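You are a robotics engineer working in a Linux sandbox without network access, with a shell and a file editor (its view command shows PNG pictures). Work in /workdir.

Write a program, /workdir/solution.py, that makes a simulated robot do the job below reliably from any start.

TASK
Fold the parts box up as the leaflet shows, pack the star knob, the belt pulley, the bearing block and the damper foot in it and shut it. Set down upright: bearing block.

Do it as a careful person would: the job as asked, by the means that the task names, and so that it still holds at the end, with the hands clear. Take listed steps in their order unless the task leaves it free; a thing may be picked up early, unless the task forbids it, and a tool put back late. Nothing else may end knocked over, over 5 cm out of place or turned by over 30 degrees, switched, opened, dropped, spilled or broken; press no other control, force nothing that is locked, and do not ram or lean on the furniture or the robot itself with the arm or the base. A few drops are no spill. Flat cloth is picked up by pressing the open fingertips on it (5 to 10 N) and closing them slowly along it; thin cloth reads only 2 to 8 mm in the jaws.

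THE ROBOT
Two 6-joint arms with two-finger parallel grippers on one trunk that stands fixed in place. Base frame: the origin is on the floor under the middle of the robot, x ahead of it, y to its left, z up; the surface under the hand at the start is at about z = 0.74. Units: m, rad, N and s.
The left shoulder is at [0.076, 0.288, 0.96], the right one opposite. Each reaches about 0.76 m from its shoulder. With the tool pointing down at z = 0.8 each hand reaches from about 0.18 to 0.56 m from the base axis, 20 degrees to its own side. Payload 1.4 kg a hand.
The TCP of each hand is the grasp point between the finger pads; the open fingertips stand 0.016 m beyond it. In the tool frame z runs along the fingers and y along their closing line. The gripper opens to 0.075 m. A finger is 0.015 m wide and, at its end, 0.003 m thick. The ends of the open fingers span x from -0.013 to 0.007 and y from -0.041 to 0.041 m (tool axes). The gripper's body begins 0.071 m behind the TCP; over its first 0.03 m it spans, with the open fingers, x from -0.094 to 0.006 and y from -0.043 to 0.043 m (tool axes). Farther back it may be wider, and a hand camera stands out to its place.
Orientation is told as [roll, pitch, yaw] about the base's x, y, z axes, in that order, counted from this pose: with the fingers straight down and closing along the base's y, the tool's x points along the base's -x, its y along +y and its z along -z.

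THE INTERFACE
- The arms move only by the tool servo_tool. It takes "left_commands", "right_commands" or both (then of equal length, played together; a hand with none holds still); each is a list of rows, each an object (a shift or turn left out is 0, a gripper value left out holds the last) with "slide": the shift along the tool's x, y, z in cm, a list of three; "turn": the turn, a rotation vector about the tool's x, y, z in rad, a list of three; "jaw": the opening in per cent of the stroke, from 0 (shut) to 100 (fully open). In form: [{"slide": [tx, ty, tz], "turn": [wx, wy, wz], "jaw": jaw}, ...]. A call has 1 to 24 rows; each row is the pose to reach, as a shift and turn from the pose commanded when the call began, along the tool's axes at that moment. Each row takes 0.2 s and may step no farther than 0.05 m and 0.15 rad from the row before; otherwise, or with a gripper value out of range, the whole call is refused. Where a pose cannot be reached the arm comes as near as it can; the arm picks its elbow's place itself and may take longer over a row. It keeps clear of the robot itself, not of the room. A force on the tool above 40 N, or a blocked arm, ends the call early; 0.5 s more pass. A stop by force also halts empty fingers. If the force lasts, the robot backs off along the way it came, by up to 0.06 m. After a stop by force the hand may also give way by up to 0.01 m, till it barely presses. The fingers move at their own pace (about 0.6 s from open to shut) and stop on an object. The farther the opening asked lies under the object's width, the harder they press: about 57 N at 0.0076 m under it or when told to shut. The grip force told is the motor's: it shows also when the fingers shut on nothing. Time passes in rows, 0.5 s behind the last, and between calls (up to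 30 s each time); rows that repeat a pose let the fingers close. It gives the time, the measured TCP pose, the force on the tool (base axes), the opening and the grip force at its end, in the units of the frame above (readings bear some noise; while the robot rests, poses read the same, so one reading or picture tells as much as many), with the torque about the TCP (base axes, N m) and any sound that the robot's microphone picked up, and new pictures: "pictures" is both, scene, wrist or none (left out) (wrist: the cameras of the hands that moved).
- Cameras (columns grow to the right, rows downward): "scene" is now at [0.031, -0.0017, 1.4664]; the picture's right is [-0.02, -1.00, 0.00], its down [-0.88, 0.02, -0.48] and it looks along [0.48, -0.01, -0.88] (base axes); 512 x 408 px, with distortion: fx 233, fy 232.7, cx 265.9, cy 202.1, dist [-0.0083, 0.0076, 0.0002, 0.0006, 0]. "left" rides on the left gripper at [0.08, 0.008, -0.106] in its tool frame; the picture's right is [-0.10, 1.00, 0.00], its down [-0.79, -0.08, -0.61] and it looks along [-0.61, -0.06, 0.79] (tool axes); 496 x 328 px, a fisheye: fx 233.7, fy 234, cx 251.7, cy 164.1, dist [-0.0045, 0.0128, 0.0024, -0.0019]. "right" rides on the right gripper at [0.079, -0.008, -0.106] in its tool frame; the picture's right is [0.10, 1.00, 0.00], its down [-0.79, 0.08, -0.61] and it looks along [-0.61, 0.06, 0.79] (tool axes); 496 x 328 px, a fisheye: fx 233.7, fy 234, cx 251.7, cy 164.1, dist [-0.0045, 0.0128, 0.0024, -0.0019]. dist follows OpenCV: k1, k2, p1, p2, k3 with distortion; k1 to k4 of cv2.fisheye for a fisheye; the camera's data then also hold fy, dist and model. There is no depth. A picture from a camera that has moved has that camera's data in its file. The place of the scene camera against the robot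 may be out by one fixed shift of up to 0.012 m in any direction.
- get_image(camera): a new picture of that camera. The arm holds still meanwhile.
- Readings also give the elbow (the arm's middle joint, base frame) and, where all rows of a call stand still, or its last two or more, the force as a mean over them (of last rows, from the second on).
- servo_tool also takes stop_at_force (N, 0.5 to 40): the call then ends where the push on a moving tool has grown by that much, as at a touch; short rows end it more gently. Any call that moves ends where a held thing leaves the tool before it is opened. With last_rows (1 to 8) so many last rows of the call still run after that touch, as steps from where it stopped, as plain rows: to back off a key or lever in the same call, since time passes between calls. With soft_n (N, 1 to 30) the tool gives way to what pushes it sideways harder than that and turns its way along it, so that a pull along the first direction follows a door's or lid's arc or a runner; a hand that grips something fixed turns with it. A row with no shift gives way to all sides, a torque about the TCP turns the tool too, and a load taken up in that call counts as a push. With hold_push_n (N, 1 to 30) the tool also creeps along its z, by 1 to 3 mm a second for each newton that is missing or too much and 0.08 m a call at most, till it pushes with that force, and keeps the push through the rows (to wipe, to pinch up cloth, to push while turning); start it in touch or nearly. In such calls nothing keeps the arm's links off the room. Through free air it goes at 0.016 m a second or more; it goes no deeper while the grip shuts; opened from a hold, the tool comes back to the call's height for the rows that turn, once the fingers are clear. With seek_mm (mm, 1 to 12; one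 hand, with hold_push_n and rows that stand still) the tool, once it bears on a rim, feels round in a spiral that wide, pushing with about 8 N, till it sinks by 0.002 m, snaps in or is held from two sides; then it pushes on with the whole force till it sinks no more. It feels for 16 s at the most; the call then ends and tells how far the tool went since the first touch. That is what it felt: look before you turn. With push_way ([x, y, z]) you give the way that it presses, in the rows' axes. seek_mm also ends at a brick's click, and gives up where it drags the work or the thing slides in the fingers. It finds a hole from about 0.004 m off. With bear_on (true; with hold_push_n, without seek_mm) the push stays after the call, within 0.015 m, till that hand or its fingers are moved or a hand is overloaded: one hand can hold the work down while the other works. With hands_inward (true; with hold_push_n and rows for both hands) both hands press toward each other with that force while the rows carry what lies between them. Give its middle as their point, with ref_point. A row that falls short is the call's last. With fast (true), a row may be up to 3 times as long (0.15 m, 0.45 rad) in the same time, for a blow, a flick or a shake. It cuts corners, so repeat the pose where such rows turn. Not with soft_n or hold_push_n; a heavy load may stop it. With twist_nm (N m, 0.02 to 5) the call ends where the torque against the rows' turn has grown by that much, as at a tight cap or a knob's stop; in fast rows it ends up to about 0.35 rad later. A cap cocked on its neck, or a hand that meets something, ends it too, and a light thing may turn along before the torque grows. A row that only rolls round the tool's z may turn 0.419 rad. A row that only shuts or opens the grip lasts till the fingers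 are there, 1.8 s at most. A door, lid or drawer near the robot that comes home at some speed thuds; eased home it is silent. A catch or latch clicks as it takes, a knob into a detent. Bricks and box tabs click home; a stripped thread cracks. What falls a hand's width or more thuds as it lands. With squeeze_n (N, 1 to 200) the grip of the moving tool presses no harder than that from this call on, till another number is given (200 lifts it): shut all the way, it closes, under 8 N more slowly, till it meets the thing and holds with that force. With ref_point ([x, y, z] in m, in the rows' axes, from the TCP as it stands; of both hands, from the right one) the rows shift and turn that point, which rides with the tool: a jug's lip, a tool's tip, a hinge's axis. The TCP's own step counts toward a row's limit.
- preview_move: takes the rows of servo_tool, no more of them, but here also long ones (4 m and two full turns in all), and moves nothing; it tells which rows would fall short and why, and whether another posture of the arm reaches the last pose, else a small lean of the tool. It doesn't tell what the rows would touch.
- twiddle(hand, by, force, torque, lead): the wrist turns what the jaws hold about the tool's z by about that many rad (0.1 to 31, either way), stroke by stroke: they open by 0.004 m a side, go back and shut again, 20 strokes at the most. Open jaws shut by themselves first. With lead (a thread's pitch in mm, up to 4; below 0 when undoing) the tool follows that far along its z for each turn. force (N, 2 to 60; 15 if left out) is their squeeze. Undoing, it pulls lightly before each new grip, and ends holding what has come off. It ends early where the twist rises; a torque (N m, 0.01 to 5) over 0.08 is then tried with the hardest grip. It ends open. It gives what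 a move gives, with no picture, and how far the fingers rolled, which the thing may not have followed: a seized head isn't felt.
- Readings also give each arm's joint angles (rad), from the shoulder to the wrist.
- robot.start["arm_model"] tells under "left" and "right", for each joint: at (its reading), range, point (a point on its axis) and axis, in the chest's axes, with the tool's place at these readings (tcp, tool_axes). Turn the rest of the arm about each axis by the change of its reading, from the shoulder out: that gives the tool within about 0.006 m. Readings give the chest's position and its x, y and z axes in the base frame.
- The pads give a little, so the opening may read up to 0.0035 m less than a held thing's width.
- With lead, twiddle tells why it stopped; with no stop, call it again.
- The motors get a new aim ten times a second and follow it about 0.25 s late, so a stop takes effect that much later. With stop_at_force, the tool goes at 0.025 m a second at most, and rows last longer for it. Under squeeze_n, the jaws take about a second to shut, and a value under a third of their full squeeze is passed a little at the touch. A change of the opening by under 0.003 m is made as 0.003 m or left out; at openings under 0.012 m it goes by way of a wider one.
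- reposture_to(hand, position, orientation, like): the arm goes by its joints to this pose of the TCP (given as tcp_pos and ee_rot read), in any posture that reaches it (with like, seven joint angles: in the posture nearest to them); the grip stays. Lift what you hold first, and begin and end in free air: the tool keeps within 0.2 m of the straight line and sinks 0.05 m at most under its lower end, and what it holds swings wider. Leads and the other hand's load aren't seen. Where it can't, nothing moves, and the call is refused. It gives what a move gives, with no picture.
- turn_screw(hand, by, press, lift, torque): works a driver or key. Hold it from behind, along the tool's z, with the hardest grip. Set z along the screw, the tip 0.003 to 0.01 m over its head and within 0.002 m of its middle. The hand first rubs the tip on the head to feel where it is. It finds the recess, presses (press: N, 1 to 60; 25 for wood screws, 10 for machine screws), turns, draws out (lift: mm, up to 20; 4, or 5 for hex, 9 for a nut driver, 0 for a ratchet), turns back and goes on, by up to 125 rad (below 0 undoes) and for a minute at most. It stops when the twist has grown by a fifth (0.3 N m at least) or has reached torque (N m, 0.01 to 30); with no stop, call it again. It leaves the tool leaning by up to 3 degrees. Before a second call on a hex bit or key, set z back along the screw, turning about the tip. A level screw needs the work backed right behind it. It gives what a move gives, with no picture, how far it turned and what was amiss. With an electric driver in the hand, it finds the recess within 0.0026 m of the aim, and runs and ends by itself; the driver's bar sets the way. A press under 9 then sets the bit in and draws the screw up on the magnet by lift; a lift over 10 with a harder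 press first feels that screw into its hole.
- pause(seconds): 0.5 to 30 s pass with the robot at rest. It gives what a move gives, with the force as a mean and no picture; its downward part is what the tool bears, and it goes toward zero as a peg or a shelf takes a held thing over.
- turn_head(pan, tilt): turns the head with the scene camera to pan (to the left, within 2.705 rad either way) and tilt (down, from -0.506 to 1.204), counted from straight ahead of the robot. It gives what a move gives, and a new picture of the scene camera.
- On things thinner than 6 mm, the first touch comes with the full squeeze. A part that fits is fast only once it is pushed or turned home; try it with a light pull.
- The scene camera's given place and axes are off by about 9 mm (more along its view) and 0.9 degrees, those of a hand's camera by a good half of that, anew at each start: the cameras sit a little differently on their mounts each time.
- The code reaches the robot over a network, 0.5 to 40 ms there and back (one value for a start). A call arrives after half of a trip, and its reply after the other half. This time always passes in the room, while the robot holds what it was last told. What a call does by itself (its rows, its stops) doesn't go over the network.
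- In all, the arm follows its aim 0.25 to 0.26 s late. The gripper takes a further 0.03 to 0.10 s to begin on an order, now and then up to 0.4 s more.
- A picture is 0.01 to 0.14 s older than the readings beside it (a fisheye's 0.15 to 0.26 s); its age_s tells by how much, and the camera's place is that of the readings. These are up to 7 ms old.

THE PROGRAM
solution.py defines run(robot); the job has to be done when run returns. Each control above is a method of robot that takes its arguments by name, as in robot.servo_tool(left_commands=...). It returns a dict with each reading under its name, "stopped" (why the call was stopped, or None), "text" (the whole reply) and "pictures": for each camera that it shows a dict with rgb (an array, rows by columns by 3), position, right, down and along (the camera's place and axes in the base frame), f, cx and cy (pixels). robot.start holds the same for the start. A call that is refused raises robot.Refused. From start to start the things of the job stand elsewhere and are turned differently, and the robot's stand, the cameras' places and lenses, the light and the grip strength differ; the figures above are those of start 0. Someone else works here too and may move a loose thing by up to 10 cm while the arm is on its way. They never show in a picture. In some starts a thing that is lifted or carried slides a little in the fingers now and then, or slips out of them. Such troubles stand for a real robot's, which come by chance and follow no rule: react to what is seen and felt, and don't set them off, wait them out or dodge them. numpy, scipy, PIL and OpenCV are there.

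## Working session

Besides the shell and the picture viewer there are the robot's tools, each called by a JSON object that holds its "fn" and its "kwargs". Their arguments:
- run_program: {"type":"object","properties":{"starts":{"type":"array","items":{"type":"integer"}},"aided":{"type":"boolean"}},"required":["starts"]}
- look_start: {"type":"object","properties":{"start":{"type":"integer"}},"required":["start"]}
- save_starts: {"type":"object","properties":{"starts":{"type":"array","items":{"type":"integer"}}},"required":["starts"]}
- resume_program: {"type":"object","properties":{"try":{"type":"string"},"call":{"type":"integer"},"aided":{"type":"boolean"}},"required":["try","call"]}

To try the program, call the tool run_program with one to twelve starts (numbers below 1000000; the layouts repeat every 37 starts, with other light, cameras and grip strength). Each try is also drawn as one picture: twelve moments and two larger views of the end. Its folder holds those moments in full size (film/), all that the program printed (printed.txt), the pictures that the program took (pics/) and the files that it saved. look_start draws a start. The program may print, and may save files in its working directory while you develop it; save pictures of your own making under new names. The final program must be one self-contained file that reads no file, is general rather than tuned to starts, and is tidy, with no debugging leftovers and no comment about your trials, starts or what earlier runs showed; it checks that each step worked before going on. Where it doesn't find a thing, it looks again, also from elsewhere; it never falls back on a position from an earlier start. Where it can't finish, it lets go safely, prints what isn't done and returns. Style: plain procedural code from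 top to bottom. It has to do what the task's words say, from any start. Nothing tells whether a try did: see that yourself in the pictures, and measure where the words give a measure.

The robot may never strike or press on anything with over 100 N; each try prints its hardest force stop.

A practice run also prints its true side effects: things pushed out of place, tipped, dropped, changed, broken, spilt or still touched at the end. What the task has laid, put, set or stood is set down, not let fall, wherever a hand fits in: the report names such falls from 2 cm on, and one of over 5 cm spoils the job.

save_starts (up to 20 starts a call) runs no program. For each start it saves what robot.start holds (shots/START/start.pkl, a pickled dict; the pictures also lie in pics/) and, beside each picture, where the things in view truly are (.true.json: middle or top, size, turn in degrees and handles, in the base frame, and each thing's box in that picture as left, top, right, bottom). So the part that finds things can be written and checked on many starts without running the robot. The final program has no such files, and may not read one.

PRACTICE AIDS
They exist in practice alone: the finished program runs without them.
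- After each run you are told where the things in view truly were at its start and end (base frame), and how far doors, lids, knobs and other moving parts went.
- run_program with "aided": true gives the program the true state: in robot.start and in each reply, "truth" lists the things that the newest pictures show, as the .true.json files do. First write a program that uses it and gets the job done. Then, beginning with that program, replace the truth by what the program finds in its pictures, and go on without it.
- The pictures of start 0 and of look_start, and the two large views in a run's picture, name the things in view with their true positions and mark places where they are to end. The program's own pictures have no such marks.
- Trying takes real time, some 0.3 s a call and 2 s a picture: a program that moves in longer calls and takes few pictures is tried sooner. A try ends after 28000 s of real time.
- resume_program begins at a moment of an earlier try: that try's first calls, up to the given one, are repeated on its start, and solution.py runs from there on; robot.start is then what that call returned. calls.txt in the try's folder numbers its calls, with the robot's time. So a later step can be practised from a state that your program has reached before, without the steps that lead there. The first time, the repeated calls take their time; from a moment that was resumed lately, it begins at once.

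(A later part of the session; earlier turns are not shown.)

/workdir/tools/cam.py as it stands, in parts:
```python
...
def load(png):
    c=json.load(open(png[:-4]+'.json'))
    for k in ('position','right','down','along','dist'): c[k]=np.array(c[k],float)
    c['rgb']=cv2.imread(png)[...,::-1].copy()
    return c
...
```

{"fn": "run_program", "kwargs": {"starts": [200,201,202,203,204,205,206,207,208,228]}}

```text
start 200: the program ran to its end; ended at 867 s after 373 calls; force stops 0; side effects: none; picture: runs/159_start200/film.png
truly, at the start (base frame, m): parts box middle [0.46, 0.16, 0.741], turned -116.0 degrees; star knob middle [0.453, -0.139, 0.756], turned 82.0 degrees; parts box inside top [0.461, 0.16, 0.743], turned -116.0 degrees; belt pulley middle [0.462, -0.067, 0.755], turned 82.0 degrees; bearing block middle [0.355, -0.125, 0.758], turned 172.0 degrees; damper foot middle [0.365, -0.054, 0.756], turned 82.0 degrees; order tray middle [0.408, -0.096, 0.747], turned 82.0 degrees; parts box right front ear middle [0.327, 0.105, 0.741], turned to -0.0 degrees (shut 90.0, open 0.0); parts box wall top middle [0.353, 0.212, 0.741], turned to -0.0 degrees (shut 90.0, open 0.0); parts box front wall middle [0.376, 0.201, 0.741], turned to -0.0 degrees (shut 90.0, open 0.0); parts box inner wall middle [0.331, 0.223, 0.741], turned to 0.0 degrees (shut 90.0, open 0.0); parts box right side middle [0.412, 0.063, 0.741], turned to 0.0 degrees (shut 90.0, open 0.0); blue t-shirt middle [0.488, -0.349, 0.777], its own corners (two of the hem, then the upper outer ends) [[0.464, -0.378, 0.745], [0.475, -0.319, 0.745], [0.458, -0.26, 0.745], [0.534, -0.395, 0.745]], the middle of its top edge [0.502, -0.322, 0.804], 19% lying open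; shirt basket middle [0.48, -0.34, 0.77], turned -90.0 degrees; parts box right back ear middle [0.496, 0.023, 0.741], turned to 0.0 degrees (shut 90.0, open 0.0); parts box left front ear middle [0.421, 0.299, 0.741], turned to -0.0 degrees (shut 90.0, open 0.0)
truly, at the end (base frame, m): parts box inside top [0.384, 0.094, 0.743], turned -86.0 degrees; folded blue t-shirt middle [0.455, 0.595, 0.771], turned -89.0 degrees; blue t-shirt middle [0.488, -0.349, 0.777], its own corners (two of the hem, then the upper outer ends) [[0.464, -0.378, 0.745], [0.475, -0.319, 0.745], [0.458, -0.26, 0.745], [0.534, -0.395, 0.745]], the middle of its top edge [0.502, -0.322, 0.804], 19% lying open; folded blue t-shirt middle [0.465, 0.599, 0.75], turned -91.0 degrees; shirt basket middle [0.48, -0.34, 0.77], turned -90.0 degrees; parts box left side middle [0.376, 0.18, 0.763], turned to 90.1 degrees (shut 90.0, open 0.0); parts box left lid wing middle [0.379, 0.176, 0.766], turned to 87.5 degrees (shut 90.0, open 0.0); parts box wall top middle [0.314, 0.089, 0.785], turned to 89.4 degrees (shut 90.0, open 0.0); parts box front wall middle [0.31, 0.088, 0.763], turned to 89.3 degrees (shut 90.0, open 0.0)
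truly, parts that move: parts box right front ear turns from 90 (shut) to 0 (open) degrees: -0 at the start, -27.9 to 147.7 on the way, 89.5 at the end; parts box wall top turns from 90 (shut) to 0 (open) degrees: -0 at the start, -0 to 98 on the way, 89.4 at the end; parts box front wall turns from 90 (shut) to 0 (open) degrees: -0 at the start, -0 to 90.8 on the way, 89.3 at the end; parts box inner wall turns from 90 (shut) to 0 (open) degrees: 0 at the start, 0 to 103.8 on the way, 89.7 at the end; parts box right side turns from 90 (shut) to 0 (open) degrees: 0 at the start, 0 to 146.3 on the way, 89.6 at the end; parts box right back ear turns from 90 (shut) to 0 (open) degrees: 0 at the start, -27.9 to 143.2 on the way, 90 at the end; parts box left front ear turns from 90 (shut) to 0 (open) degrees: -0 at the start, -28.1 to 145.1 on the way, 89.5 at the end; parts box left side turns from 90 (shut) to 0 (open) degrees: 0 at the start, 0 to 146.6 on the way, 90.1 at the end
The box is folded, packed and shut.

start 201: the program ran to its end; ended at 909 s after 385 calls; force stops 0; side effects: none; picture: runs/159_start201/film.png
truly, at the start (base frame, m): parts box middle [0.382, 0.118, 0.741], turned -110.0 degrees; star knob middle [0.29, -0.195, 0.756], turned 65.0 degrees; parts box inside top [0.383, 0.117, 0.743], turned -110.0 degrees; belt pulley middle [0.32, -0.129, 0.755], turned 65.0 degrees; bearing block middle [0.201, -0.154, 0.758], turned 155.0 degrees; damper foot middle [0.231, -0.088, 0.756], turned 65.0 degrees; parts box right front ear middle [0.255, 0.048, 0.741], turned to -0.0 degrees (shut 90.0, open 0.0); parts box right side middle [0.345, 0.016, 0.741], turned to 0.0 degrees (shut 90.0, open 0.0); parts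 box front wall middle [0.294, 0.149, 0.741], turned to -0.0 degrees (shut 90.0, open 0.0); parts box wall top middle [0.27, 0.158, 0.741], turned to -0.0 degrees (shut 90.0, open 0.0); blue t-shirt middle [0.338, -0.399, 0.777], its own corners (two of the hem, then the upper outer ends) [[0.314, -0.428, 0.745], [0.325, -0.369, 0.745], [0.308, -0.31, 0.745], [0.384, -0.445, 0.745]], the middle of its top edge [0.352, -0.372, 0.804], 19% lying open; parts box inner wall middle [0.247, 0.166, 0.741], turned to 0.0 degrees (shut 90.0, open 0.0); order tray middle [0.26, -0.141, 0.747], turned 65.0 degrees; shirt basket middle [0.33, -0.39, 0.77], turned -90.0 degrees; parts box right back ear middle [0.432, -0.015, 0.741], turned to 0.0 degrees (shut 90.0, open 0.0); parts box back wall middle [0.469, 0.086, 0.741], turned to -0.0 degrees (shut 90.0, open 0.0)
truly, at the end (base frame, m): parts box inside top [0.391, 0.078, 0.743], turned -87.0 degrees; folded blue t-shirt middle [0.305, 0.545, 0.771], turned -89.0 degrees; blue t-shirt middle [0.338, -0.399, 0.777], its own corners (two of the hem, then the upper outer ends) [[0.314, -0.428, 0.745], [0.325, -0.369, 0.745], [0.308, -0.31, 0.745], [0.384, -0.445, 0.745]], the middle of its top edge [0.352, -0.372, 0.804], 19% lying open; shirt basket middle [0.33, -0.39, 0.77], turned -90.0 degrees; folded blue t-shirt middle [0.315, 0.549, 0.75], turned -91.0 degrees; box leaflet middle [0.573, 0.529, 0.873], turned -89.0 degrees; order tray middle [0.26, -0.141, 0.747], turned 65.0 degrees; parts box left side middle [0.385, 0.164, 0.763], turned to 89.6 degrees (shut 90.0, open 0.0); parts box left lid wing middle [0.388, 0.16, 0.765], turned to 87.5 degrees (shut 90.0, open 0.0); parts box wall top middle [0.321,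 0.074, 0.785], turned to 89.0 degrees (shut 90.0, open 0.0)
truly, parts that move: parts box right front ear turns from 90 (shut) to 0 (open) degrees: -0 at the start, -29.7 to 148.3 on the way, 89.5 at the end; parts box right side turns from 90 (shut) to 0 (open) degrees: 0 at the start, 0 to 147 on the way, 90.2 at the end; parts box front wall turns from 90 (shut) to 0 (open) degrees: -0 at the start, -0 to 90.8 on the way, 89.3 at the end; parts box wall top turns from 90 (shut) to 0 (open) degrees: -0 at the start, -0 to 97.6 on the way, 89 at the end; parts box inner wall turns from 90 (shut) to 0 (open) degrees: 0 at the start, 0 to 109.4 on the way, 90 at the end; parts box right back ear turns from 90 (shut) to 0 (open) degrees: 0 at the start, -29.7 to 149.1 on the way, 89.7 at the end; parts box back wall turns from 90 (shut) to 0 (open) degrees: -0 at the start, -0.8 to 90.6 on the way, 90.3 at the end; parts box left front ear turns from 90 (shut) to 0 (open) degrees: -0 at the start, -25 to 143.1 on the way, 89.5 at the end
The box is folded, packed and shut.

start 202: the program ran to its end; ended at 894 s after 383 calls; force stops 0; side effects: none; picture: runs/159_start202/film.png
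truly, at the start (base frame, m): parts box middle [0.307, 0.092, 0.741], turned -118.0 degrees; star knob middle [0.309, -0.159, 0.756], turned -98.0 degrees; parts box inside top [0.308, 0.091, 0.743], turned -118.0 degrees; belt pulley middle [0.299, -0.23, 0.755], turned -98.0 degrees; bearing block middle [0.406, -0.173, 0.758], turned -8.0 degrees; damper foot middle [0.396, -0.244, 0.756], turned -98.0 degrees; parts box right side middle [0.256, -0.004, 0.741], turned to 0.0 degrees (shut 90.0, open 0.0); parts box right back ear middle [0.338, -0.047, 0.741], turned to 0.0 degrees (shut 90.0, open 0.0); parts box right front ear middle [0.172, 0.041, 0.741], turned to -0.0 degrees (shut 90.0, open 0.0); parts box back wall middle [0.389, 0.048, 0.741], turned to -0.0 degrees (shut 90.0, open 0.0); order tray middle [0.354, -0.201, 0.747], turned -98.0 degrees; parts box front wall middle [0.224, 0.135, 0.741], turned to -0.0 degrees (shut 90.0, open 0.0); parts box wall top middle [0.202, 0.147, 0.741], turned to -0.0 degrees (shut 90.0, open 0.0); parts box inner wall middle [0.18, 0.158, 0.741], turned to -0.0 degrees (shut 90.0, open 0.0); parts box right lid wing middle [0.424, -0.081, 0.741], turned to 0.0 degrees (shut 90.0, open 0.0); parts box left side middle [0.357, 0.188, 0.741], turned to 0.0 degrees (shut 90.0, open 0.0)
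truly, at the end (base frame, m): parts box inside top [0.385, 0.078, 0.743], turned -87.0 degrees; folded blue t-shirt middle [0.355, 0.495, 0.771], turned -89.0 degrees; blue t-shirt middle [0.388, -0.449, 0.777], its own corners (two of the hem, then the upper outer ends) [[0.364, -0.478, 0.745], [0.375, -0.419, 0.745], [0.358, -0.36, 0.745], [0.434, -0.495, 0.745]], the middle of its top edge [0.402, -0.422, 0.804], 19% lying open; shirt basket middle [0.38, -0.44, 0.77], turned -90.0 degrees; folded blue t-shirt middle [0.365, 0.499, 0.75], turned -91.0 degrees; order tray middle [0.354, -0.201, 0.747], turned -98.0 degrees; parts box left side middle [0.379, 0.164, 0.763], turned to 90.4 degrees (shut 90.0, open 0.0); parts box left lid wing middle [0.382, 0.16, 0.765], turned to 87.6 degrees (shut 90.0, open 0.0); parts box wall top middle [0.315, 0.074, 0.785], turned to 89.1 degrees (shut 90.0, open 0.0)
truly, parts that move: parts box right side turns from 90 (shut) to 0 (open) degrees: 0 at the start, 0 to 147.6 on the way, 90.3 at the end; parts box right back ear turns from 90 (shut) to 0 (open) degrees: 0 at the start, -32.4 to 145 on the way, 89.7 at the end; parts box right front ear turns from 90 (shut) to 0 (open) degrees: -0 at the start, -32.5 to 149.8 on the way, 89.6 at the end; parts box back wall turns from 90 (shut) to 0 (open) degrees: -0 at the start, -1 to 90.6 on the way, 90.2 at the end; parts box front wall turns from 90 (shut) to 0 (open) degrees: -0 at the start, -0 to 90.6 on the way, 89.3 at the end; parts box wall top turns from 90 (shut) to 0 (open) degrees: -0 at the start, -0 to 90.8 on the way, 89.1 at the end; parts box inner wall turns from 90 (shut) to 0 (open) degrees: -0 at the start, -0 to 108.6 on the way, 89.9 at the end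; parts box right lid wing turns from 90 (shut) to 0 (open) degrees: 0 at the start, -0.5 to 112.7 on the way, 87.5 at the end
The box is folded, packed and shut.

start 203: the program ran to its end; ended at 871 s after 373 calls; force stops 0; side effects: none; picture: runs/159_start203/film.png
truly, at the start (base frame, m): parts box middle [0.4, 0.189, 0.741], turned -98.0 degrees; star knob middle [0.342, -0.006, 0.756], turned -93.0 degrees; parts box inside top [0.401, 0.189, 0.743], turned -98.0 degrees; belt pulley middle [0.338, -0.078, 0.755], turned -93.0 degrees; bearing block middle [0.44, -0.011, 0.758], turned -3.0 degrees; damper foot middle [0.436, -0.083, 0.756], turned -93.0 degrees; parts box wall top middle [0.282, 0.205, 0.741], turned to -0.0 degrees (shut 90.0, open 0.0); parts box front wall middle [0.307, 0.202, 0.741], turned to -0.0 degrees (shut 90.0, open 0.0); parts box inner wall middle [0.258, 0.209, 0.741], turned to 0.0 degrees (shut 90.0, open 0.0); parts box right front ear middle [0.29, 0.095, 0.741], turned to -0.0 degrees (shut 90.0, open 0.0); parts box right side middle [0.385, 0.082, 0.741], turned to 0.0 degrees (shut 90.0, open 0.0); parts box left front ear middle [0.32, 0.309, 0.741], turned to -0.0 degrees (shut 90.0, open 0.0); order tray middle [0.39, -0.044, 0.747], turned -93.0 degrees; parts box left side middle [0.414, 0.297, 0.741], turned to 0.0 degrees (shut 90.0, open 0.0); parts box back wall middle [0.492, 0.177, 0.741], turned to -0.0 degrees (shut 90.0, open 0.0); parts box right back ear middle [0.477, 0.07, 0.741], turned to 0.0 degrees (shut 90.0, open 0.0)
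truly, at the end (base frame, m): parts box inside top [0.387, 0.135, 0.743], turned -87.0 degrees; folded blue t-shirt middle [0.355, 0.645, 0.771], turned -89.0 degrees; blue t-shirt middle [0.388, -0.299, 0.777], its own corners (two of the hem, then the upper outer ends) [[0.364, -0.328, 0.745], [0.375, -0.269, 0.745], [0.358, -0.21, 0.745], [0.434, -0.345, 0.745]], the middle of its top edge [0.402, -0.272, 0.804], 19% lying open; folded blue t-shirt middle [0.365, 0.65, 0.75], turned -91.0 degrees; shirt basket middle [0.38, -0.29, 0.77], turned -90.0 degrees; parts box left side middle [0.381, 0.221, 0.763], turned to 90.1 degrees (shut 90.0, open 0.0); parts box left lid wing middle [0.383, 0.217, 0.765], turned to 87.5 degrees (shut 90.0, open 0.0); parts box wall top middle [0.316, 0.131, 0.785], turned to 88.4 degrees (shut 90.0, open 0.0); parts box front wall middle [0.313, 0.131, 0.763], turned to 89.3 degrees (shut 90.0, open 0.0); parts box lid middle [0.39, 0.135, 0.782], turned to 92.2 degrees (shut 90.0, open 0.0)
truly, parts that move: parts box wall top turns from 90 (shut) to 0 (open) degrees: -0 at the start, -0 to 97.7 on the way, 88.4 at the end; parts box front wall turns from 90 (shut) to 0 (open) degrees: -0 at the start, -0 to 90.8 on the way, 89.3 at the end; parts box inner wall turns from 90 (shut) to 0 (open) degrees: 0 at the start, 0 to 108.9 on the way, 90.6 at the end; parts box right front ear turns from 90 (shut) to 0 (open) degrees: -0 at the start, -25.9 to 148.6 on the way, 89.5 at the end; parts box right side turns from 90 (shut) to 0 (open) degrees: 0 at the start, 0 to 145.3 on the way, 89.4 at the end; parts box left front ear turns from 90 (shut) to 0 (open) degrees: -0 at the start, -27.9 to 143.8 on the way, 89.5 at the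 end; parts box left side turns from 90 (shut) to 0 (open) degrees: 0 at the start, 0 to 146.6 on the way, 90.1 at the end; parts box back wall turns from 90 (shut) to 0 (open) degrees: -0 at the start, -0.9 to 90.6 on the way, 90.3 at the end
The box is folded, packed and shut.

start 204: the program ran to its end; ended at 885 s after 389 calls; force stops 0; side effects: none; picture: runs/159_start204/film.png
truly, at the start (base frame, m): parts box middle [0.413, 0.128, 0.741], turned -105.0 degrees; star knob middle [0.404, -0.122, 0.756], turned -79.0 degrees; parts box inside top [0.414, 0.127, 0.743], turned -105.0 degrees; belt pulley middle [0.418, -0.193, 0.755], turned -79.0 degrees; bearing block middle [0.501, -0.104, 0.758], turned 11.0 degrees; damper foot middle [0.514, -0.175, 0.756], turned -79.0 degrees; parts box right front ear middle [0.292, 0.049, 0.741], turned to -0.0 degrees (shut 90.0, open 0.0); parts box wall top middle [0.299, 0.159, 0.741], turned to -0.0 degrees (shut 90.0, open 0.0); parts box inner wall middle [0.275, 0.166, 0.741], turned to -0.0 degrees (shut 90.0, open 0.0); parts box front wall middle [0.323, 0.153, 0.741], turned to -0.0 degrees (shut 90.0, open 0.0); order tray middle [0.46, -0.149, 0.747], turned -79.0 degrees; parts box right side middle [0.384, 0.024, 0.741], turned to 0.0 degrees (shut 90.0, open 0.0); blue t-shirt middle [0.488, -0.399, 0.777], its own corners (two of the hem, then the upper outer ends) [[0.464, -0.428, 0.745], [0.475, -0.369, 0.745], [0.458, -0.31, 0.745], [0.534, -0.445, 0.745]], the middle of its top edge [0.502, -0.372, 0.804], 19% lying open; shirt basket middle [0.48, -0.39, 0.77], turned -90.0 degrees; parts box left front ear middle [0.35, 0.257, 0.741], turned to -0.0 degrees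 (shut 90.0, open 0.0); parts box right back ear middle [0.473, -0.001, 0.741], turned to 0.0 degrees (shut 90.0, open 0.0)
truly, at the end (base frame, m): parts box inside top [0.385, 0.08, 0.743], turned -87.0 degrees; folded blue t-shirt middle [0.455, 0.545, 0.771], turned -89.0 degrees; blue t-shirt middle [0.488, -0.399, 0.777], its own corners (two of the hem, then the upper outer ends) [[0.464, -0.428, 0.745], [0.475, -0.369, 0.745], [0.458, -0.31, 0.745], [0.534, -0.445, 0.745]], the middle of its top edge [0.502, -0.372, 0.804], 19% lying open; folded blue t-shirt middle [0.465, 0.549, 0.75], turned -91.0 degrees; shirt basket middle [0.48, -0.39, 0.77], turned -90.0 degrees; parts box left side middle [0.379, 0.167, 0.763], turned to 89.8 degrees (shut 90.0, open 0.0); parts box left lid wing middle [0.382, 0.163, 0.765], turned to 87.5 degrees (shut 90.0, open 0.0); parts box wall top middle [0.315, 0.077, 0.785], turned to 89.0 degrees (shut 90.0, open 0.0); order tray middle [0.46, -0.149, 0.747], turned -79.0 degrees
truly, parts that move: parts box right front ear turns from 90 (shut) to 0 (open) degrees: -0 at the start, -28.4 to 150 on the way, 89.5 at the end; parts box wall top turns from 90 (shut) to 0 (open) degrees: -0 at the start, -0 to 97.9 on the way, 89 at the end; parts box inner wall turns from 90 (shut) to 0 (open) degrees: -0 at the start, -0 to 103.6 on the way, 90.1 at the end; parts box front wall turns from 90 (shut) to 0 (open) degrees: -0 at the start, -0 to 90.7 on the way, 89.3 at the end; parts box right side turns from 90 (shut) to 0 (open) degrees: 0 at the start, 0 to 146.7 on the way, 89.8 at the end; parts box left front ear turns from 90 (shut) to 0 (open) degrees: -0 at the start, -28 to 146.4 on the way, 89.5 at the end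; parts box right back ear turns from 90 (shut) to 0 (open) degrees: 0 at the start, -28.4 to 143.2 on the way, 89.6 at the end; parts box left side turns from 90 (shut) to 0 (open) degrees: 0 at the start, 0 to 146.6 on the way, 89.8 at the end
packing: the star knob has moved
The box is folded, packed and shut.

start 205: the program ran to its end; ended at 881 s after 376 calls; force stops 0; side effects: none; picture: runs/159_start205/film.png
truly, at the start (base frame, m): parts box middle [0.499, 0.235, 0.741], turned -88.0 degrees; star knob middle [0.513, -0.097, 0.756], turned 74.0 degrees; parts box inside top [0.501, 0.235, 0.743], turned -88.0 degrees; belt pulley middle [0.533, -0.028, 0.755], turned 74.0 degrees; bearing block middle [0.419, -0.069, 0.758], turned 164.0 degrees; damper foot middle [0.439, 0.0, 0.756], turned 74.0 degrees; parts box inner wall middle [0.356, 0.23, 0.741], turned to 0.0 degrees (shut 90.0, open 0.0); parts box wall top middle [0.381, 0.23, 0.741], turned to -0.0 degrees (shut 90.0, open 0.0); parts box front wall middle [0.406, 0.231, 0.741], turned to -0.0 degrees (shut 90.0, open 0.0); parts box right front ear middle [0.408, 0.123, 0.741], turned to -0.0 degrees (shut 90.0, open 0.0); parts box left front ear middle [0.4, 0.339, 0.741], turned to -0.0 degrees (shut 90.0, open 0.0); blue t-shirt middle [0.488, -0.299, 0.777], its own corners (two of the hem, then the upper outer ends) [[0.464, -0.328, 0.745], [0.475, -0.269, 0.745], [0.458, -0.21, 0.745], [0.534, -0.345, 0.745]], the middle of its top edge [0.502, -0.272, 0.804], 19% lying open; parts box right side middle [0.503, 0.126, 0.741], turned to 0.0 degrees (shut 90.0, open 0.0); parts box left side middle [0.495, 0.343, 0.741], turned to 0.0 degrees (shut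 90.0, open 0.0); shirt basket middle [0.48, -0.29, 0.77], turned -90.0 degrees; parts box back wall middle [0.592, 0.238, 0.741], turned to -0.0 degrees (shut 90.0, open 0.0)
truly, at the end (base frame, m): parts box inside top [0.383, 0.154, 0.743], turned -79.0 degrees; parts box left side middle [0.364, 0.238, 0.763], turned to 90.2 degrees (shut 90.0, open 0.0); parts box left lid wing middle [0.368, 0.235, 0.766], turned to 87.5 degrees (shut 90.0, open 0.0); folded blue t-shirt middle [0.455, 0.645, 0.771], turned -89.0 degrees; blue t-shirt middle [0.488, -0.299, 0.777], its own corners (two of the hem, then the upper outer ends) [[0.464, -0.328, 0.745], [0.475, -0.269, 0.745], [0.458, -0.21, 0.745], [0.534, -0.345, 0.745]], the middle of its top edge [0.502, -0.272, 0.804], 19% lying open; folded blue t-shirt middle [0.465, 0.649, 0.75], turned -91.0 degrees; shirt basket middle [0.48, -0.29, 0.77], turned -90.0 degrees; parts box wall top middle [0.314, 0.14, 0.785], turned to 89.3 degrees (shut 90.0, open 0.0); parts box front wall middle [0.311, 0.139, 0.763], turned to 89.3 degrees (shut 90.0, open 0.0); parts box lid flap middle [0.321, 0.141, 0.762], turned to 88.8 degrees (shut 90.0, open 0.0); parts box lid middle [0.386, 0.154, 0.782], turned to 91.6 degrees (shut 90.0, open 0.0); parts box back wall middle [0.451, 0.167, 0.763], turned to 90.6 degrees (shut 90.0, open 0.0)
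truly, parts that move: parts box inner wall turns from 90 (shut) to 0 (open) degrees: 0 at the start, 0 to 104.6 on the way, 89.8 at the end; parts box wall top turns from 90 (shut) to 0 (open) degrees: -0 at the start, -0 to 97.9 on the way, 89.3 at the end; parts box front wall turns from 90 (shut) to 0 (open) degrees: -0 at the start, -0 to 90.8 on the way, 89.3 at the end; parts box right front ear turns from 90 (shut) to 0 (open) degrees: -0 at the start, -22.1 to 151.3 on the way, 89.5 at the end; parts box left front ear turns from 90 (shut) to 0 (open) degrees: -0 at the start, -30.6 to 143.5 on the way, 89.6 at the end; parts box right side turns from 90 (shut) to 0 (open) degrees: 0 at the start, 0 to 144 on the way, 90 at the end; parts box left side turns from 90 (shut) to 0 (open) degrees: 0 at the start, 0 to 147.2 on the way, 90.2 at the end; parts box back wall turns from 90 (shut) to 0 (open) degrees: -0 at the start, -0.8 to 90.6 on the way, 90.6 at the end
The box is folded, packed and shut.

start 206: the program ran to its end; ended at 885 s after 381 calls; force stops 0; side effects: none; picture: runs/159_start206/film.png
truly, at the start (base frame, m): parts box middle [0.425, 0.156, 0.741], turned -101.0 degrees; star knob middle [0.524, -0.111, 0.756], turned 114.0 degrees; parts box inside top [0.426, 0.156, 0.743], turned -101.0 degrees; belt pulley middle [0.495, -0.045, 0.755], turned 114.0 degrees; bearing block middle [0.435, -0.15, 0.758], turned -156.0 degrees; damper foot middle [0.406, -0.085, 0.756], turned 114.0 degrees; parts box wall top middle [0.309, 0.178, 0.741], turned to -0.0 degrees (shut 90.0, open 0.0); parts box front wall middle [0.333, 0.173, 0.741], turned to -0.0 degrees (shut 90.0, open 0.0); parts box inner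 wall middle [0.285, 0.183, 0.741], turned to 0.0 degrees (shut 90.0, open 0.0); parts box right front ear middle [0.311, 0.068, 0.741], turned to -0.0 degrees (shut 90.0, open 0.0); parts box right side middle [0.404, 0.05, 0.741], turned to 0.0 degrees (shut 90.0, open 0.0); parts box left front ear middle [0.351, 0.28, 0.741], turned to -0.0 degrees (shut 90.0, open 0.0); order tray middle [0.464, -0.098, 0.747], turned 114.0 degrees; parts box left side middle [0.445, 0.262, 0.741], turned to 0.0 degrees (shut 90.0, open 0.0); blue t-shirt middle [0.388, -0.349, 0.777], its own corners (two of the hem, then the upper outer ends) [[0.364, -0.378, 0.745], [0.375, -0.319, 0.745], [0.358, -0.26, 0.745], [0.434, -0.395, 0.745]], the middle of its top edge [0.402, -0.322, 0.804], 19% lying open; shirt basket middle [0.38, -0.34, 0.77], turned -90.0 degrees
truly, at the end (base frame, m): parts box inside top [0.391, 0.117, 0.743], turned -89.0 degrees; folded blue t-shirt middle [0.355, 0.595, 0.771], turned -89.0 degrees; blue t-shirt middle [0.388, -0.349, 0.777], its own corners (two of the hem, then the upper outer ends) [[0.364, -0.378, 0.745], [0.375, -0.319, 0.745], [0.358, -0.26, 0.745], [0.434, -0.395, 0.745]], the middle of its top edge [0.402, -0.322, 0.804], 19% lying open; folded blue t-shirt middle [0.365, 0.599, 0.75], turned -91.0 degrees; shirt basket middle [0.38, -0.34, 0.77], turned -90.0 degrees; parts box left side middle [0.388, 0.203, 0.763], turned to 90.3 degrees (shut 90.0, open 0.0); parts box left lid wing middle [0.391, 0.2, 0.765], turned to 87.6 degrees (shut 90.0, open 0.0); parts box wall top middle [0.321, 0.115, 0.785], turned to 89.9 degrees (shut 90.0, open 0.0); parts box front wall middle [0.318, 0.115, 0.763], turned to 89.3 degrees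 (shut 90.0, open 0.0); box leaflet middle [0.622, 0.565, 0.873], turned -89.0 degrees; parts box lid middle [0.394, 0.117, 0.781], turned to 92.5 degrees (shut 90.0, open 0.0)
truly, parts that move: parts box wall top turns from 90 (shut) to 0 (open) degrees: -0 at the start, -0 to 97.6 on the way, 89.9 at the end; parts box front wall turns from 90 (shut) to 0 (open) degrees: -0 at the start, -0 to 90.7 on the way, 89.3 at the end; parts box inner wall turns from 90 (shut) to 0 (open) degrees: 0 at the start, 0 to 101.9 on the way, 89.2 at the end; parts box right front ear turns from 90 (shut) to 0 (open) degrees: -0 at the start, -27.9 to 150.4 on the way, 89.5 at the end; parts box right side turns from 90 (shut) to 0 (open) degrees: 0 at the start, 0 to 146.5 on the way, 89.9 at the end; parts box left front ear turns from 90 (shut) to 0 (open) degrees: -0 at the start, -28.4 to 145.6 on the way, 89.6 at the end; parts box left side turns from 90 (shut) to 0 (open) degrees: 0 at the start, 0 to 146.7 on the way, 90.3 at the end; parts box back wall turns from 90 (shut) to 0 (open) degrees: -0 at the start, -0.9 to 90.6 on the way, 90.3 at the end
The box is folded, packed and shut.

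start 207: the program ran to its end; ended at 924 s after 390 calls; force stops 0; side effects: none; picture: runs/159_start207/film.png
truly, at the start (base frame, m): parts box middle [0.263, 0.244, 0.741], turned -93.0 degrees; star knob middle [0.23, 0.017, 0.756], turned -92.0 degrees; parts box inside top [0.265, 0.244, 0.743], turned -93.0 degrees; belt pulley middle [0.228, -0.055, 0.755], turned -92.0 degrees; bearing block middle [0.328, 0.014, 0.758], turned -2.0 degrees; damper foot middle [0.326, -0.058, 0.756], turned -92.0 degrees; order tray middle [0.279, -0.021, 0.747], turned -92.0 degrees; parts box left back ear middle [0.362, 0.346, 0.741], turned to 0.0 degrees (shut 90.0, open 0.0); parts box left lid wing middle [0.453, 0.331, 0.741], turned to 0.0 degrees (shut 90.0, open 0.0); parts box back wall middle [0.356, 0.238, 0.741], turned to -0.0 degrees (shut 90.0, open 0.0); parts box left side middle [0.27, 0.352, 0.741], turned to 0.0 degrees (shut 90.0, open 0.0); parts box lid middle [0.444, 0.233, 0.741], turned to -0.0 degrees (shut 90.0, open 0.0); parts box lid flap middle [0.527, 0.228, 0.741], turned to 0.0 degrees (shut 90.0, open 0.0); parts box right side middle [0.257, 0.136, 0.741], turned to 0.0 degrees (shut 90.0, open 0.0); parts box right back ear middle [0.349, 0.13, 0.741], turned to 0.0 degrees (shut 90.0, open 0.0); parts box right lid wing middle [0.441, 0.135, 0.741], turned to 0.0 degrees (shut 90.0, open 0.0)
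truly, at the end (base frame, m): parts box inside top [0.387, 0.164, 0.743], turned -87.0 degrees; folded blue t-shirt middle [0.305, 0.645, 0.771], turned -89.0 degrees; blue t-shirt middle [0.338, -0.299, 0.777], its own corners (two of the hem, then the upper outer ends) [[0.314, -0.328, 0.745], [0.325, -0.269, 0.745], [0.308, -0.21, 0.745], [0.384, -0.345, 0.745]], the middle of its top edge [0.352, -0.272, 0.804], 19% lying open; shirt basket middle [0.33, -0.29, 0.77], turned -90.0 degrees; folded blue t-shirt middle [0.315, 0.649, 0.75], turned -91.0 degrees; parts box left side middle [0.38, 0.251, 0.763], turned to 89.9 degrees (shut 90.0, open 0.0); parts box left lid wing middle [0.383, 0.247, 0.765], turned to 87.5 degrees (shut 90.0, open 0.0); parts box wall top middle [0.316, 0.16, 0.785], turned to 89.4 degrees (shut 90.0, open 0.0); parts box front wall middle [0.313, 0.16, 0.763], turned to 89.3 degrees (shut 90.0, open 0.0); parts box lid middle [0.389, 0.165, 0.782], turned to 92.0 degrees (shut 90.0, open 0.0); box leaflet middle [0.611, 0.548, 0.873], turned -98.0 degrees; parts box back wall middle [0.456, 0.169, 0.763], turned to 90.5 degrees (shut 90.0, open 0.0)
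truly, parts that move: parts box left back ear turns from 90 (shut) to 0 (open) degrees: 0 at the start, -29 to 151.7 on the way, 89.9 at the end; parts box left lid wing turns from 90 (shut) to 0 (open) degrees: 0 at the start, 0 to 109.9 on the way, 87.5 at the end; parts box back wall turns from 90 (shut) to 0 (open) degrees: -0 at the start, -0.9 to 90.6 on the way, 90.5 at the end; parts box left side turns from 90 (shut) to 0 (open) degrees: 0 at the start, 0 to 146.8 on the way, 89.9 at the end; parts box lid turns from 90 (shut) to 0 (open) degrees: -0 at the start, -0.1 to 92 on the way, 92 at the end; parts box lid flap turns from 90 (shut) to 0 (open) degrees: 0 at the start, 0 to 116 on the way, 88.3 at the end; parts box right side turns from 90 (shut) to 0 (open) degrees: 0 at the start, 0 to 150.4 on the way, 90.6 at the end; parts box right back ear turns from 90 (shut) to 0 (open) degrees: 0 at the start, -43.3 to 147.2 on the way, 89.9 at the end
packing: the belt pulley was not seen
The box is folded, packed and shut.

start 208: the program ran to its end; ended at 868 s after 366 calls; force stops 0; side effects: none; picture: runs/159_start208/film.png
truly, at the start (base frame, m): parts box middle [0.45, 0.038, 0.741], turned -91.0 degrees; star knob middle [0.421, -0.173, 0.756], turned -82.0 degrees; parts box inside top [0.452, 0.038, 0.743], turned -91.0 degrees; belt pulley middle [0.431, -0.244, 0.755], turned -82.0 degrees; bearing block middle [0.518, -0.159, 0.758], turned 8.0 degrees; damper foot middle [0.528, -0.23, 0.756], turned -82.0 degrees; parts box inner wall middle [0.308, 0.04, 0.741], turned to 0.0 degrees (shut 90.0, open 0.0); parts box wall top middle [0.332, 0.039, 0.741], turned to -0.0 degrees (shut 90.0, open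 0.0); parts box front wall middle [0.357, 0.039, 0.741], turned to -0.0 degrees (shut 90.0, open 0.0); parts box left front ear middle [0.356, 0.147, 0.741], turned to -0.0 degrees (shut 90.0, open 0.0); parts box right front ear middle [0.353, -0.069, 0.741], turned to -0.0 degrees (shut 90.0, open 0.0); order tray middle [0.476, -0.202, 0.747], turned -82.0 degrees; parts box right side middle [0.449, -0.07, 0.741], turned to 0.0 degrees (shut 90.0, open 0.0); parts box left side middle [0.452, 0.146, 0.741], turned to 0.0 degrees (shut 90.0, open 0.0); parts box right back ear middle [0.541, -0.071, 0.741], turned to 0.0 degrees (shut 90.0, open 0.0); blue t-shirt middle [0.488, -0.449, 0.777], its own corners (two of the hem, then the upper outer ends) [[0.464, -0.478, 0.745], [0.475, -0.419, 0.745], [0.458, -0.36, 0.745], [0.534, -0.495, 0.745]], the middle of its top edge [0.502, -0.422, 0.804], 19% lying open
truly, at the end (base frame, m): parts box inside top [0.38, 0.071, 0.743], turned -88.0 degrees; folded blue t-shirt middle [0.455, 0.495, 0.771], turned -89.0 degrees; folded blue t-shirt middle [0.465, 0.499, 0.75], turned -91.0 degrees; blue t-shirt middle [0.488, -0.449, 0.777], its own corners (two of the hem, then the upper outer ends) [[0.464, -0.478, 0.745], [0.475, -0.419, 0.745], [0.458, -0.36, 0.745], [0.534, -0.495, 0.745]], the middle of its top edge [0.502, -0.422, 0.804], 19% lying open; shirt basket middle [0.48, -0.44, 0.77], turned -90.0 degrees; parts box left side middle [0.376, 0.157, 0.763], turned to 90.6 degrees (shut 90.0, open 0.0); parts box left lid wing middle [0.379, 0.154, 0.765], turned to 87.6 degrees (shut 90.0, open 0.0); order tray middle [0.476, -0.202, 0.747], turned -82.0 degrees; parts box wall top middle [0.31, 0.069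, 0.785], turned to 88.8 degrees (shut 90.0, open 0.0)
truly, parts that move: parts box inner wall turns from 90 (shut) to 0 (open) degrees: 0 at the start, 0 to 108.7 on the way, 90.3 at the end; parts box wall top turns from 90 (shut) to 0 (open) degrees: -0 at the start, -0 to 95.8 on the way, 88.8 at the end; parts box front wall turns from 90 (shut) to 0 (open) degrees: -0 at the start, -0 to 90.7 on the way, 89.3 at the end; parts box left front ear turns from 90 (shut) to 0 (open) degrees: -0 at the start, -31.3 to 144.1 on the way, 89.6 at the end; parts box right front ear turns from 90 (shut) to 0 (open) degrees: -0 at the start, -31.9 to 146.3 on the way, 89.5 at the end; parts box right side turns from 90 (shut) to 0 (open) degrees: 0 at the start, 0 to 147.5 on the way, 89.9 at the end; parts box left side turns from 90 (shut) to 0 (open) degrees: 0 at the start, 0 to 147.4 on the way, 90.6 at the end; parts box right back ear turns from 90 (shut) to 0 (open) degrees: 0 at the start, -31.9 to 144.9 on the way, 89.7 at the end
The box is folded, packed and shut.

start 228: the program ran to its end; ended at 887 s after 375 calls; force stops 0; side effects: none; picture: runs/159_start228/film.png
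truly, at the start (base frame, m): parts box middle [0.48, 0.196, 0.741], turned -96.0 degrees; star knob middle [0.492, -0.014, 0.756], turned -95.0 degrees; parts box inside top [0.481, 0.196, 0.743], turned -96.0 degrees; belt pulley middle [0.486, -0.086, 0.755], turned -95.0 degrees; bearing block middle [0.589, -0.023, 0.758], turned -5.0 degrees; damper foot middle [0.583, -0.094, 0.756], turned -95.0 degrees; parts box inner wall middle [0.338, 0.211, 0.741], turned to 0.0 degrees (shut 90.0, open 0.0); parts box wall top middle [0.362, 0.209, 0.741], turned to -0.0 degrees (shut 90.0, open 0.0); parts box right front ear middle [0.374, 0.099, 0.741], turned to -0.0 degrees (shut 90.0, open 0.0); parts box front wall middle [0.387, 0.206, 0.741], turned to -0.0 degrees (shut 90.0, open 0.0); blue t-shirt middle [0.488, -0.299, 0.777], its own corners (two of the hem, then the upper outer ends) [[0.464, -0.328, 0.745], [0.475, -0.269, 0.745], [0.458, -0.21, 0.745], [0.534, -0.345, 0.745]], the middle of its top edge [0.502, -0.272, 0.804], 19% lying open; shirt basket middle [0.48, -0.29, 0.77], turned -90.0 degrees; order tray middle [0.539, -0.055, 0.747], turned -95.0 degrees; parts box right side middle [0.469, 0.089, 0.741], turned to 0.0 degrees (shut 90.0, open 0.0); parts box left front ear middle [0.396, 0.314, 0.741], turned to -0.0 degrees (shut 90.0, open 0.0); parts box left side middle [0.491, 0.304, 0.741], turned to 0.0 degrees (shut 90.0, open 0.0)
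truly, at the end (base frame, m): parts box inside top [0.386, 0.135, 0.743], turned -89.0 degrees; folded blue t-shirt middle [0.455, 0.645, 0.771], turned -89.0 degrees; parts box left side middle [0.382, 0.221, 0.763], turned to 90.3 degrees (shut 90.0, open 0.0); parts box left lid wing middle [0.385, 0.218, 0.765], turned to 87.6 degrees (shut 90.0, open 0.0); folded blue t-shirt middle [0.465, 0.649, 0.75], turned -91.0 degrees; blue t-shirt middle [0.488, -0.299, 0.777], its own corners (two of the hem, then the upper outer ends) [[0.464, -0.328, 0.745], [0.475, -0.269, 0.745], [0.458, -0.21, 0.745], [0.534, -0.345, 0.745]], the middle of its top edge [0.502, -0.272, 0.804], 19% lying open; parts box wall top middle [0.316, 0.133, 0.785], turned to 88.4 degrees (shut 90.0, open 0.0); shirt basket middle [0.48, -0.29, 0.77], turned -90.0 degrees; parts box front wall middle [0.313, 0.133, 0.763], turned to 89.3 degrees (shut 90.0, open 0.0); parts box lid middle [0.389, 0.135, 0.782], turned to 92.1 degrees (shut 90.0, open 0.0); parts box back wall middle [0.456, 0.137, 0.763], turned to 90.4 degrees (shut 90.0, open 0.0)
truly, parts that move: parts box inner wall turns from 90 (shut) to 0 (open) degrees: 0 at the start, 0 to 108.1 on the way, 90.7 at the end; parts box wall top turns from 90 (shut) to 0 (open) degrees: -0 at the start, -0 to 97.6 on the way, 88.4 at the end; parts box right front ear turns from 90 (shut) to 0 (open) degrees: -0 at the start, -27.9 to 148.3 on the way, 89.6 at the end; parts box front wall turns from 90 (shut) to 0 (open) degrees: -0 at the start, -0 to 90.8 on the way, 89.3 at the end; parts box right side turns from 90 (shut) to 0 (open) degrees: 0 at the start, 0 to 146.5 on the way, 91.3 at the end; parts box left front ear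 turns from 90 (shut) to 0 (open) degrees: -0 at the start, -30 to 144.6 on the way, 89.6 at the end; parts box left side turns from 90 (shut) to 0 (open) degrees: 0 at the start, 0 to 147.1 on the way, 90.3 at the end; parts box back wall turns from 90 (shut) to 0 (open) degrees: -0 at the start, -0.8 to 90.6 on the way, 90.4 at the end
The box is folded, packed and shut.
```

```bash
cd /workdir; cat tools/ends.py; python tools/ends.py 159
```

```text
import sys,glob,cv2,numpy as np,re
runs=sorted(glob.glob('/workdir/runs/%s_start*'%sys.argv[1]))
def pairs(run):
    L=sorted(glob.glob(run+'/pics/*_left.png'),key=lambda f:int(f.split('/')[-1].split('_')[0]))
    return [(f,f.replace('_left','_right')) for f in L if glob.glob(f.replace('_left','_right'))]
def tile(f,label):
    im=cv2.imread(f)[0:230,90:400]; im=cv2.resize(im,(310,230)); cv2.putText(im,label,(3,14),0,.5,(0,255,255),1); return im
def sheet(name,k,crop):
    ims=[]
    for r in runs:
        f=pairs(r)[k][0]; im=cv2.resize(cv2.imread(f)[crop],(250,185),interpolation=cv2.INTER_CUBIC); im=np.clip(im*(115/im.mean()),0,255).astype(np.uint8)
        cv2.putText(im,r[-3:],(3,14),0,.5,(0,255,255),1); ims.append(im)
    ims+=[0*ims[0]]*(-len(ims)%5)
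    return np.vstack([np.hstack(ims[i:i+5]) for i in range(0,len(ims),5)])
cv2.imwrite('/workdir/v/ends.png',np.vstack([sheet('packed',-3,np.s_[25:160,150:332]),sheet('shut',-1,np.s_[40:230,120:377])]))
```

View /workdir/v/ends.png

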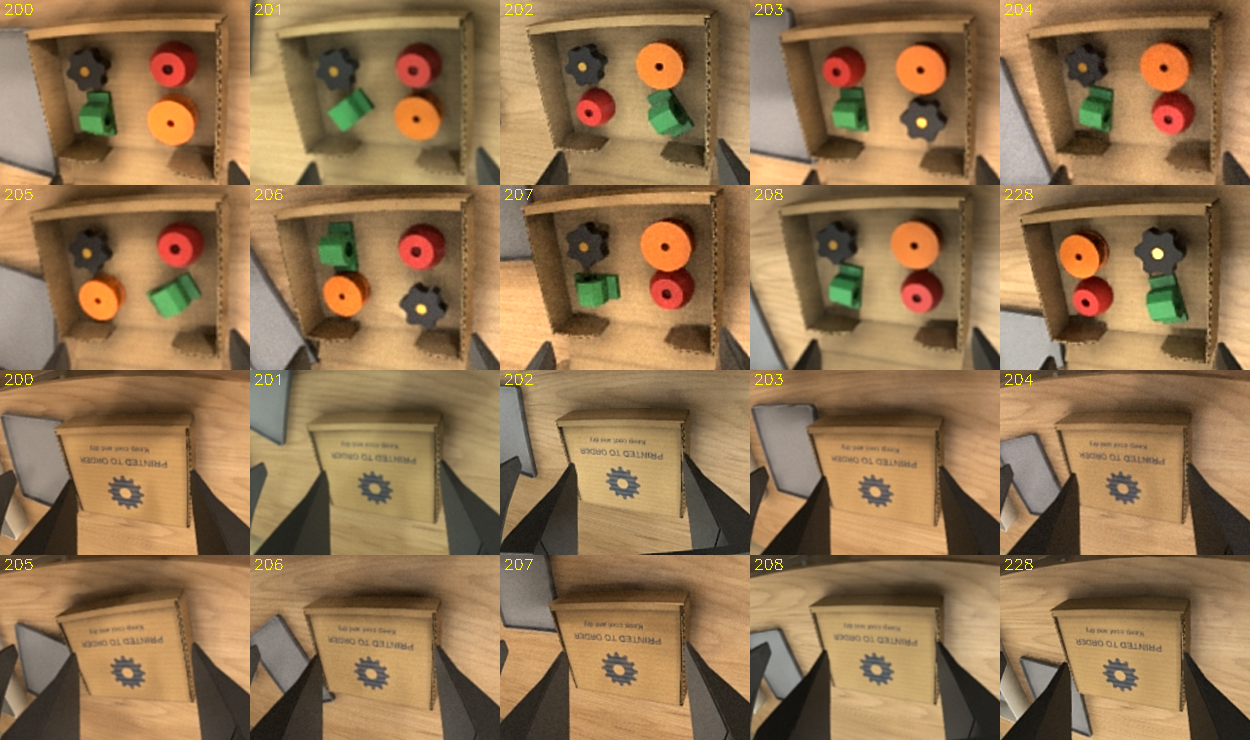

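```bash
cd /workdir && python - <<'EOF'
import glob,cv2,numpy as np
def pairs(run):
    L=sorted(glob.glob(run+'/pics/*_left.png'),key=lambda f:int(f.split('/')[-1].split('_')[0]))
    return [(f,f.replace('_left','_right')) for f in L if glob.glob(f.replace('_left','_right'))]
rows=[]
for s in (201,205):
    r='runs/159_start%d'%s; ims=[]
    P=pairs(r)
    for f in (P[-3][0],P[-3][1],P[-4][0],P[-4][1]):
        im=cv2.imread(f); h=cv2.cvtColor(im,cv2.COLOR_BGR2HSV); m=((h[...,0]>50)&(h[...,0]<85)&(h[...,1]>90)).astype(np.uint8)
        n,l,st,c=cv2.connectedComponentsWithStats(m)
        if n>1:
            x,y=c[1+st[1:,4].argmax()].astype(int)
        else: x,y=248,100
        x=np.clip(x,35,460); y=np.clip(y,35,290)
        t=cv2.resize(im[y-35:y+35,x-35:x+35],(280,280),interpolation=cv2.INTER_CUBIC); cv2.putText(t,str(s)+' '+f.split('/')[-1][:-4],(3,14),0,.5,(0,255,255),1); ims.append(t)
    rows.append(np.hstack(ims))
cv2.imwrite('v/block159.png',np.vstack(rows))
EOF
for s in 204 207; do echo == $s; ls runs/159_start$s/pics | sort -n | awk -F_ '$1>225 && $1<345' | tr '\n' ' '; echo; done; grep -ho "box leaflet[^;]*" -r runs/*start170/*.txt runs/*start207/*.txt 2>/dev/null | head; grep -n "has moved\|was not seen" solution.py; cmp solution.py old/final_159.py && echo same
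```

```text
== 204
232_left.json 232_left.png 232_right.json 232_right.png 280_left.json 280_left.png 280_right.json 280_right.png 282_left.json 282_left.png 282_right.json 282_right.png 285_scene.json 285_scene.png 288_right.json 288_right.png 291_right.json 291_right.png 298_right.json 298_right.png 307_right.json 307_right.png 310_right.json 310_right.png 313_right.json 313_right.png 316_right.json 316_right.png 322_right.json 322_right.png 331_right.json 331_right.png 334_right.json 334_right.png 337_right.json 337_right.png 343_left.json 343_left.png 343_right.json 343_right.png 
== 207
240_left.json 240_left.png 240_right.json 240_right.png 289_left.json 289_left.png 289_right.json 289_right.png 291_left.json 291_left.png 291_right.json 291_right.png 293_scene.json 293_scene.png 296_left.json 296_left.png 299_left.json 299_left.png 305_left.json 305_left.png 313_left.json 313_left.png 317_left.json 317_left.png 323_left.json 323_left.png 323_right.json 323_right.png 325_left.json 325_left.png 325_right.json 325_right.png 327_scene.json 327_scene.png 330_left.json 330_left.png 333_left.json 333_left.png 339_left.json 339_left.png 
1085:    """Measure the box's place and folds; look again, also from elsewhere, where it is not recognised or has moved far."""
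1944:            raise Trouble('the %s was not seen' % name)
1951:        raise Trouble('the %s was not seen clearly' % name)
1959:        raise Trouble('the %s has moved' % name)
same
```

View /workdir/v/block159.png

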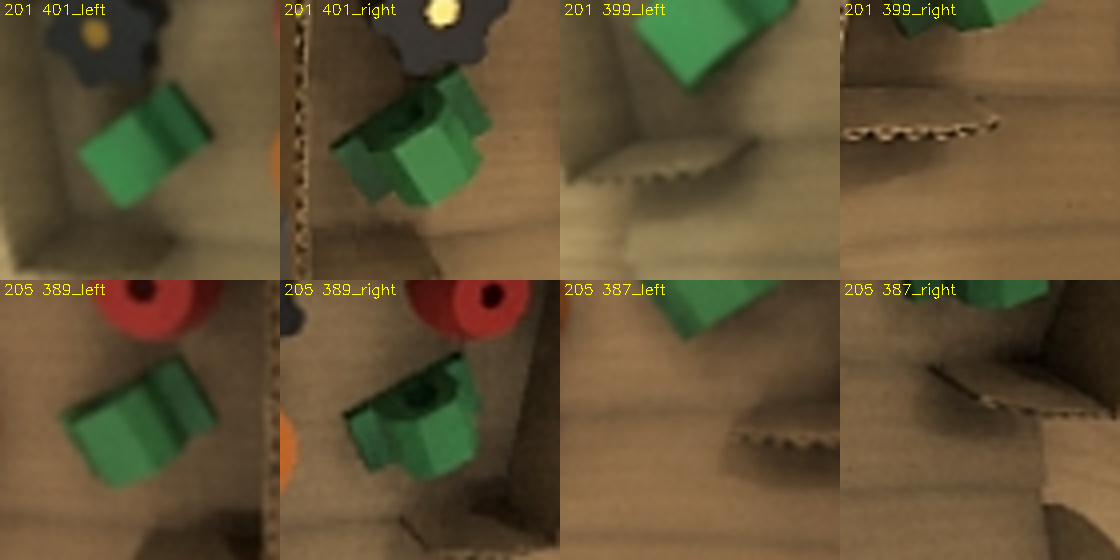

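```bash
cd /workdir && sed -n 1930,1985p solution.py && python - <<'EOF'
import cv2,numpy as np
def row(s,fs):
    ims=[]
    for f in fs:
        t=cv2.resize(cv2.imread(f'runs/159_start{s}/pics/{f}.png'),(372,246)); cv2.putText(t,f'{s} {f}',(3,14),0,.5,(0,255,255),1); ims.append(t)
    return np.hstack(ims)
cv2.imwrite('v/retry159.png',np.vstack([row(204,['307_right','310_right','313_right','316_right']),row(207,['313_left','317_left','330_left','333_left'])]))
EOF
python - <<'EOF'
import glob,json,pickle
for f in sorted(glob.glob('/workdir/shots/22/**/*.true.json',recursive=True))[:3]:
    d=json.load(open(f)); d=d if isinstance(d,list) else d.get('things',d)
    print(f,[(t['name'],t.get('centre'),t.get('yaw')) for t in d if 'leaflet' in t['name']])
seen=set()
for r in pickle.load(open('/workdir/runs/137_start170/rec.pkl','rb')):
    t=r.get('truth')
    if isinstance(t,dict) and 'box leaflet' in t: seen.add((r['calls'],tuple(t['box leaflet']['centre']),t['box leaflet']['yaw']))
print(sorted(seen)[:2],sorted(seen)[-1:])
EOF
```

```text
    return {name: plans[name, i] for name, i in zip(waiting, order)}


def take_part(name, waiting, plan):
    """Hover over a part until it is seen where the hand aims, then grip it. Gives the plan that was followed."""
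    for _ in range(5):
        plan = plan or plan_packing(waiting)[name]
        worth, _, hand, (yaw, lean_by), _ = plan
        old = S['parts'][name]
        width, period = lie_of(name, old)['width'], lie_of(name, old)['period']
        if worth < -4 - 3 * S['setbacks']:
            raise Trouble('the %s cannot be reached' % name)
        overlap, place = find_part(name, *peek(hand, holding(old, yaw, lean_by, CARRY + 10, width + 20)), old)
        if overlap < 0.4:
            raise Trouble('the %s was not seen' % name)
        S['parts'][name], turned = place, (place[2] - old[2] + period / 2) % period - period / 2
        aimed = norm(place[:2] - old[:2]) < 7 + S['setbacks'] and abs(turned) < (10 if worth > 20 else 5) + 4 * S['setbacks']
        if aimed and overlap > 0.7 - 0.02 * S['setbacks'] and place[3] == old[3]:
            break
        plan = None
    else:
        raise Trouble('the %s was not seen clearly' % name)

    def over(up, opening=None):
        return holding(place, yaw + turned, lean_by, up + grip_height(name) - GRIP, opening)

    go(hand, over(40), over(23), step=15)
    overlap, seen = find_part(name, *hand_picture(hand), place)
    if overlap > 0.5 and norm(seen[:2] - place[:2]) > 11:
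        raise Trouble('the %s has moved' % name)
    S['tried'].append((name, hand, lean_by))
    go(hand, over(6, width + 20), over(6, width + 12), STAY, over(0), stop_at_force=16)
    jaws(50, **{hand: 0})
    if abs(gap(hand) - width) > 7:
        raise Trouble('the %s is not between the fingers' % name)
    return plan


def put_back(hand, taken):
    """Set a part that is still between the fingers down where it was taken."""
    p, R = aim(hand)
    go(hand, (vec(*p[:2], max(p[2], taken[0][2] + CARRY)), R, None, NO_LOAD), step=15)
    pass_lid(hand, shifted(taken, (0, 0, CARRY)))
    go(hand, shifted(taken, (0, 0, 10)), taken, step=8, stop_at_force=18)


def pack_part(name, waiting, plan):
    """Carry a part over its spot, see whether the box is still there, set the part down and see how it stands."""
    _, i, hand, (old_yaw, old_lean), (yaw, lean_by) = take_part(name, waiting, plan)
    held, taken, lie = gap(hand), (*aim(hand), None, NO_LOAD), lie_of(name, S['parts'][name])
    turned = ry(old_lean - lean_by) @ rz(S['parts'][name][2] - old_yaw)
    rise = -((np.vstack(lie['bodies']) - UP * lie['height']) @ turned[2]).min() - GRIP
    S['carrying'] = True
    try:
        go(hand, shifted(taken, (0, 0, CARRY)), step=15)
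        for _ in range(3):
/workdir/shots/22/pics/000_left.true.json []
/workdir/shots/22/pics/000_right.true.json []
/workdir/shots/22/pics/000_scene.true.json []
[] []
```

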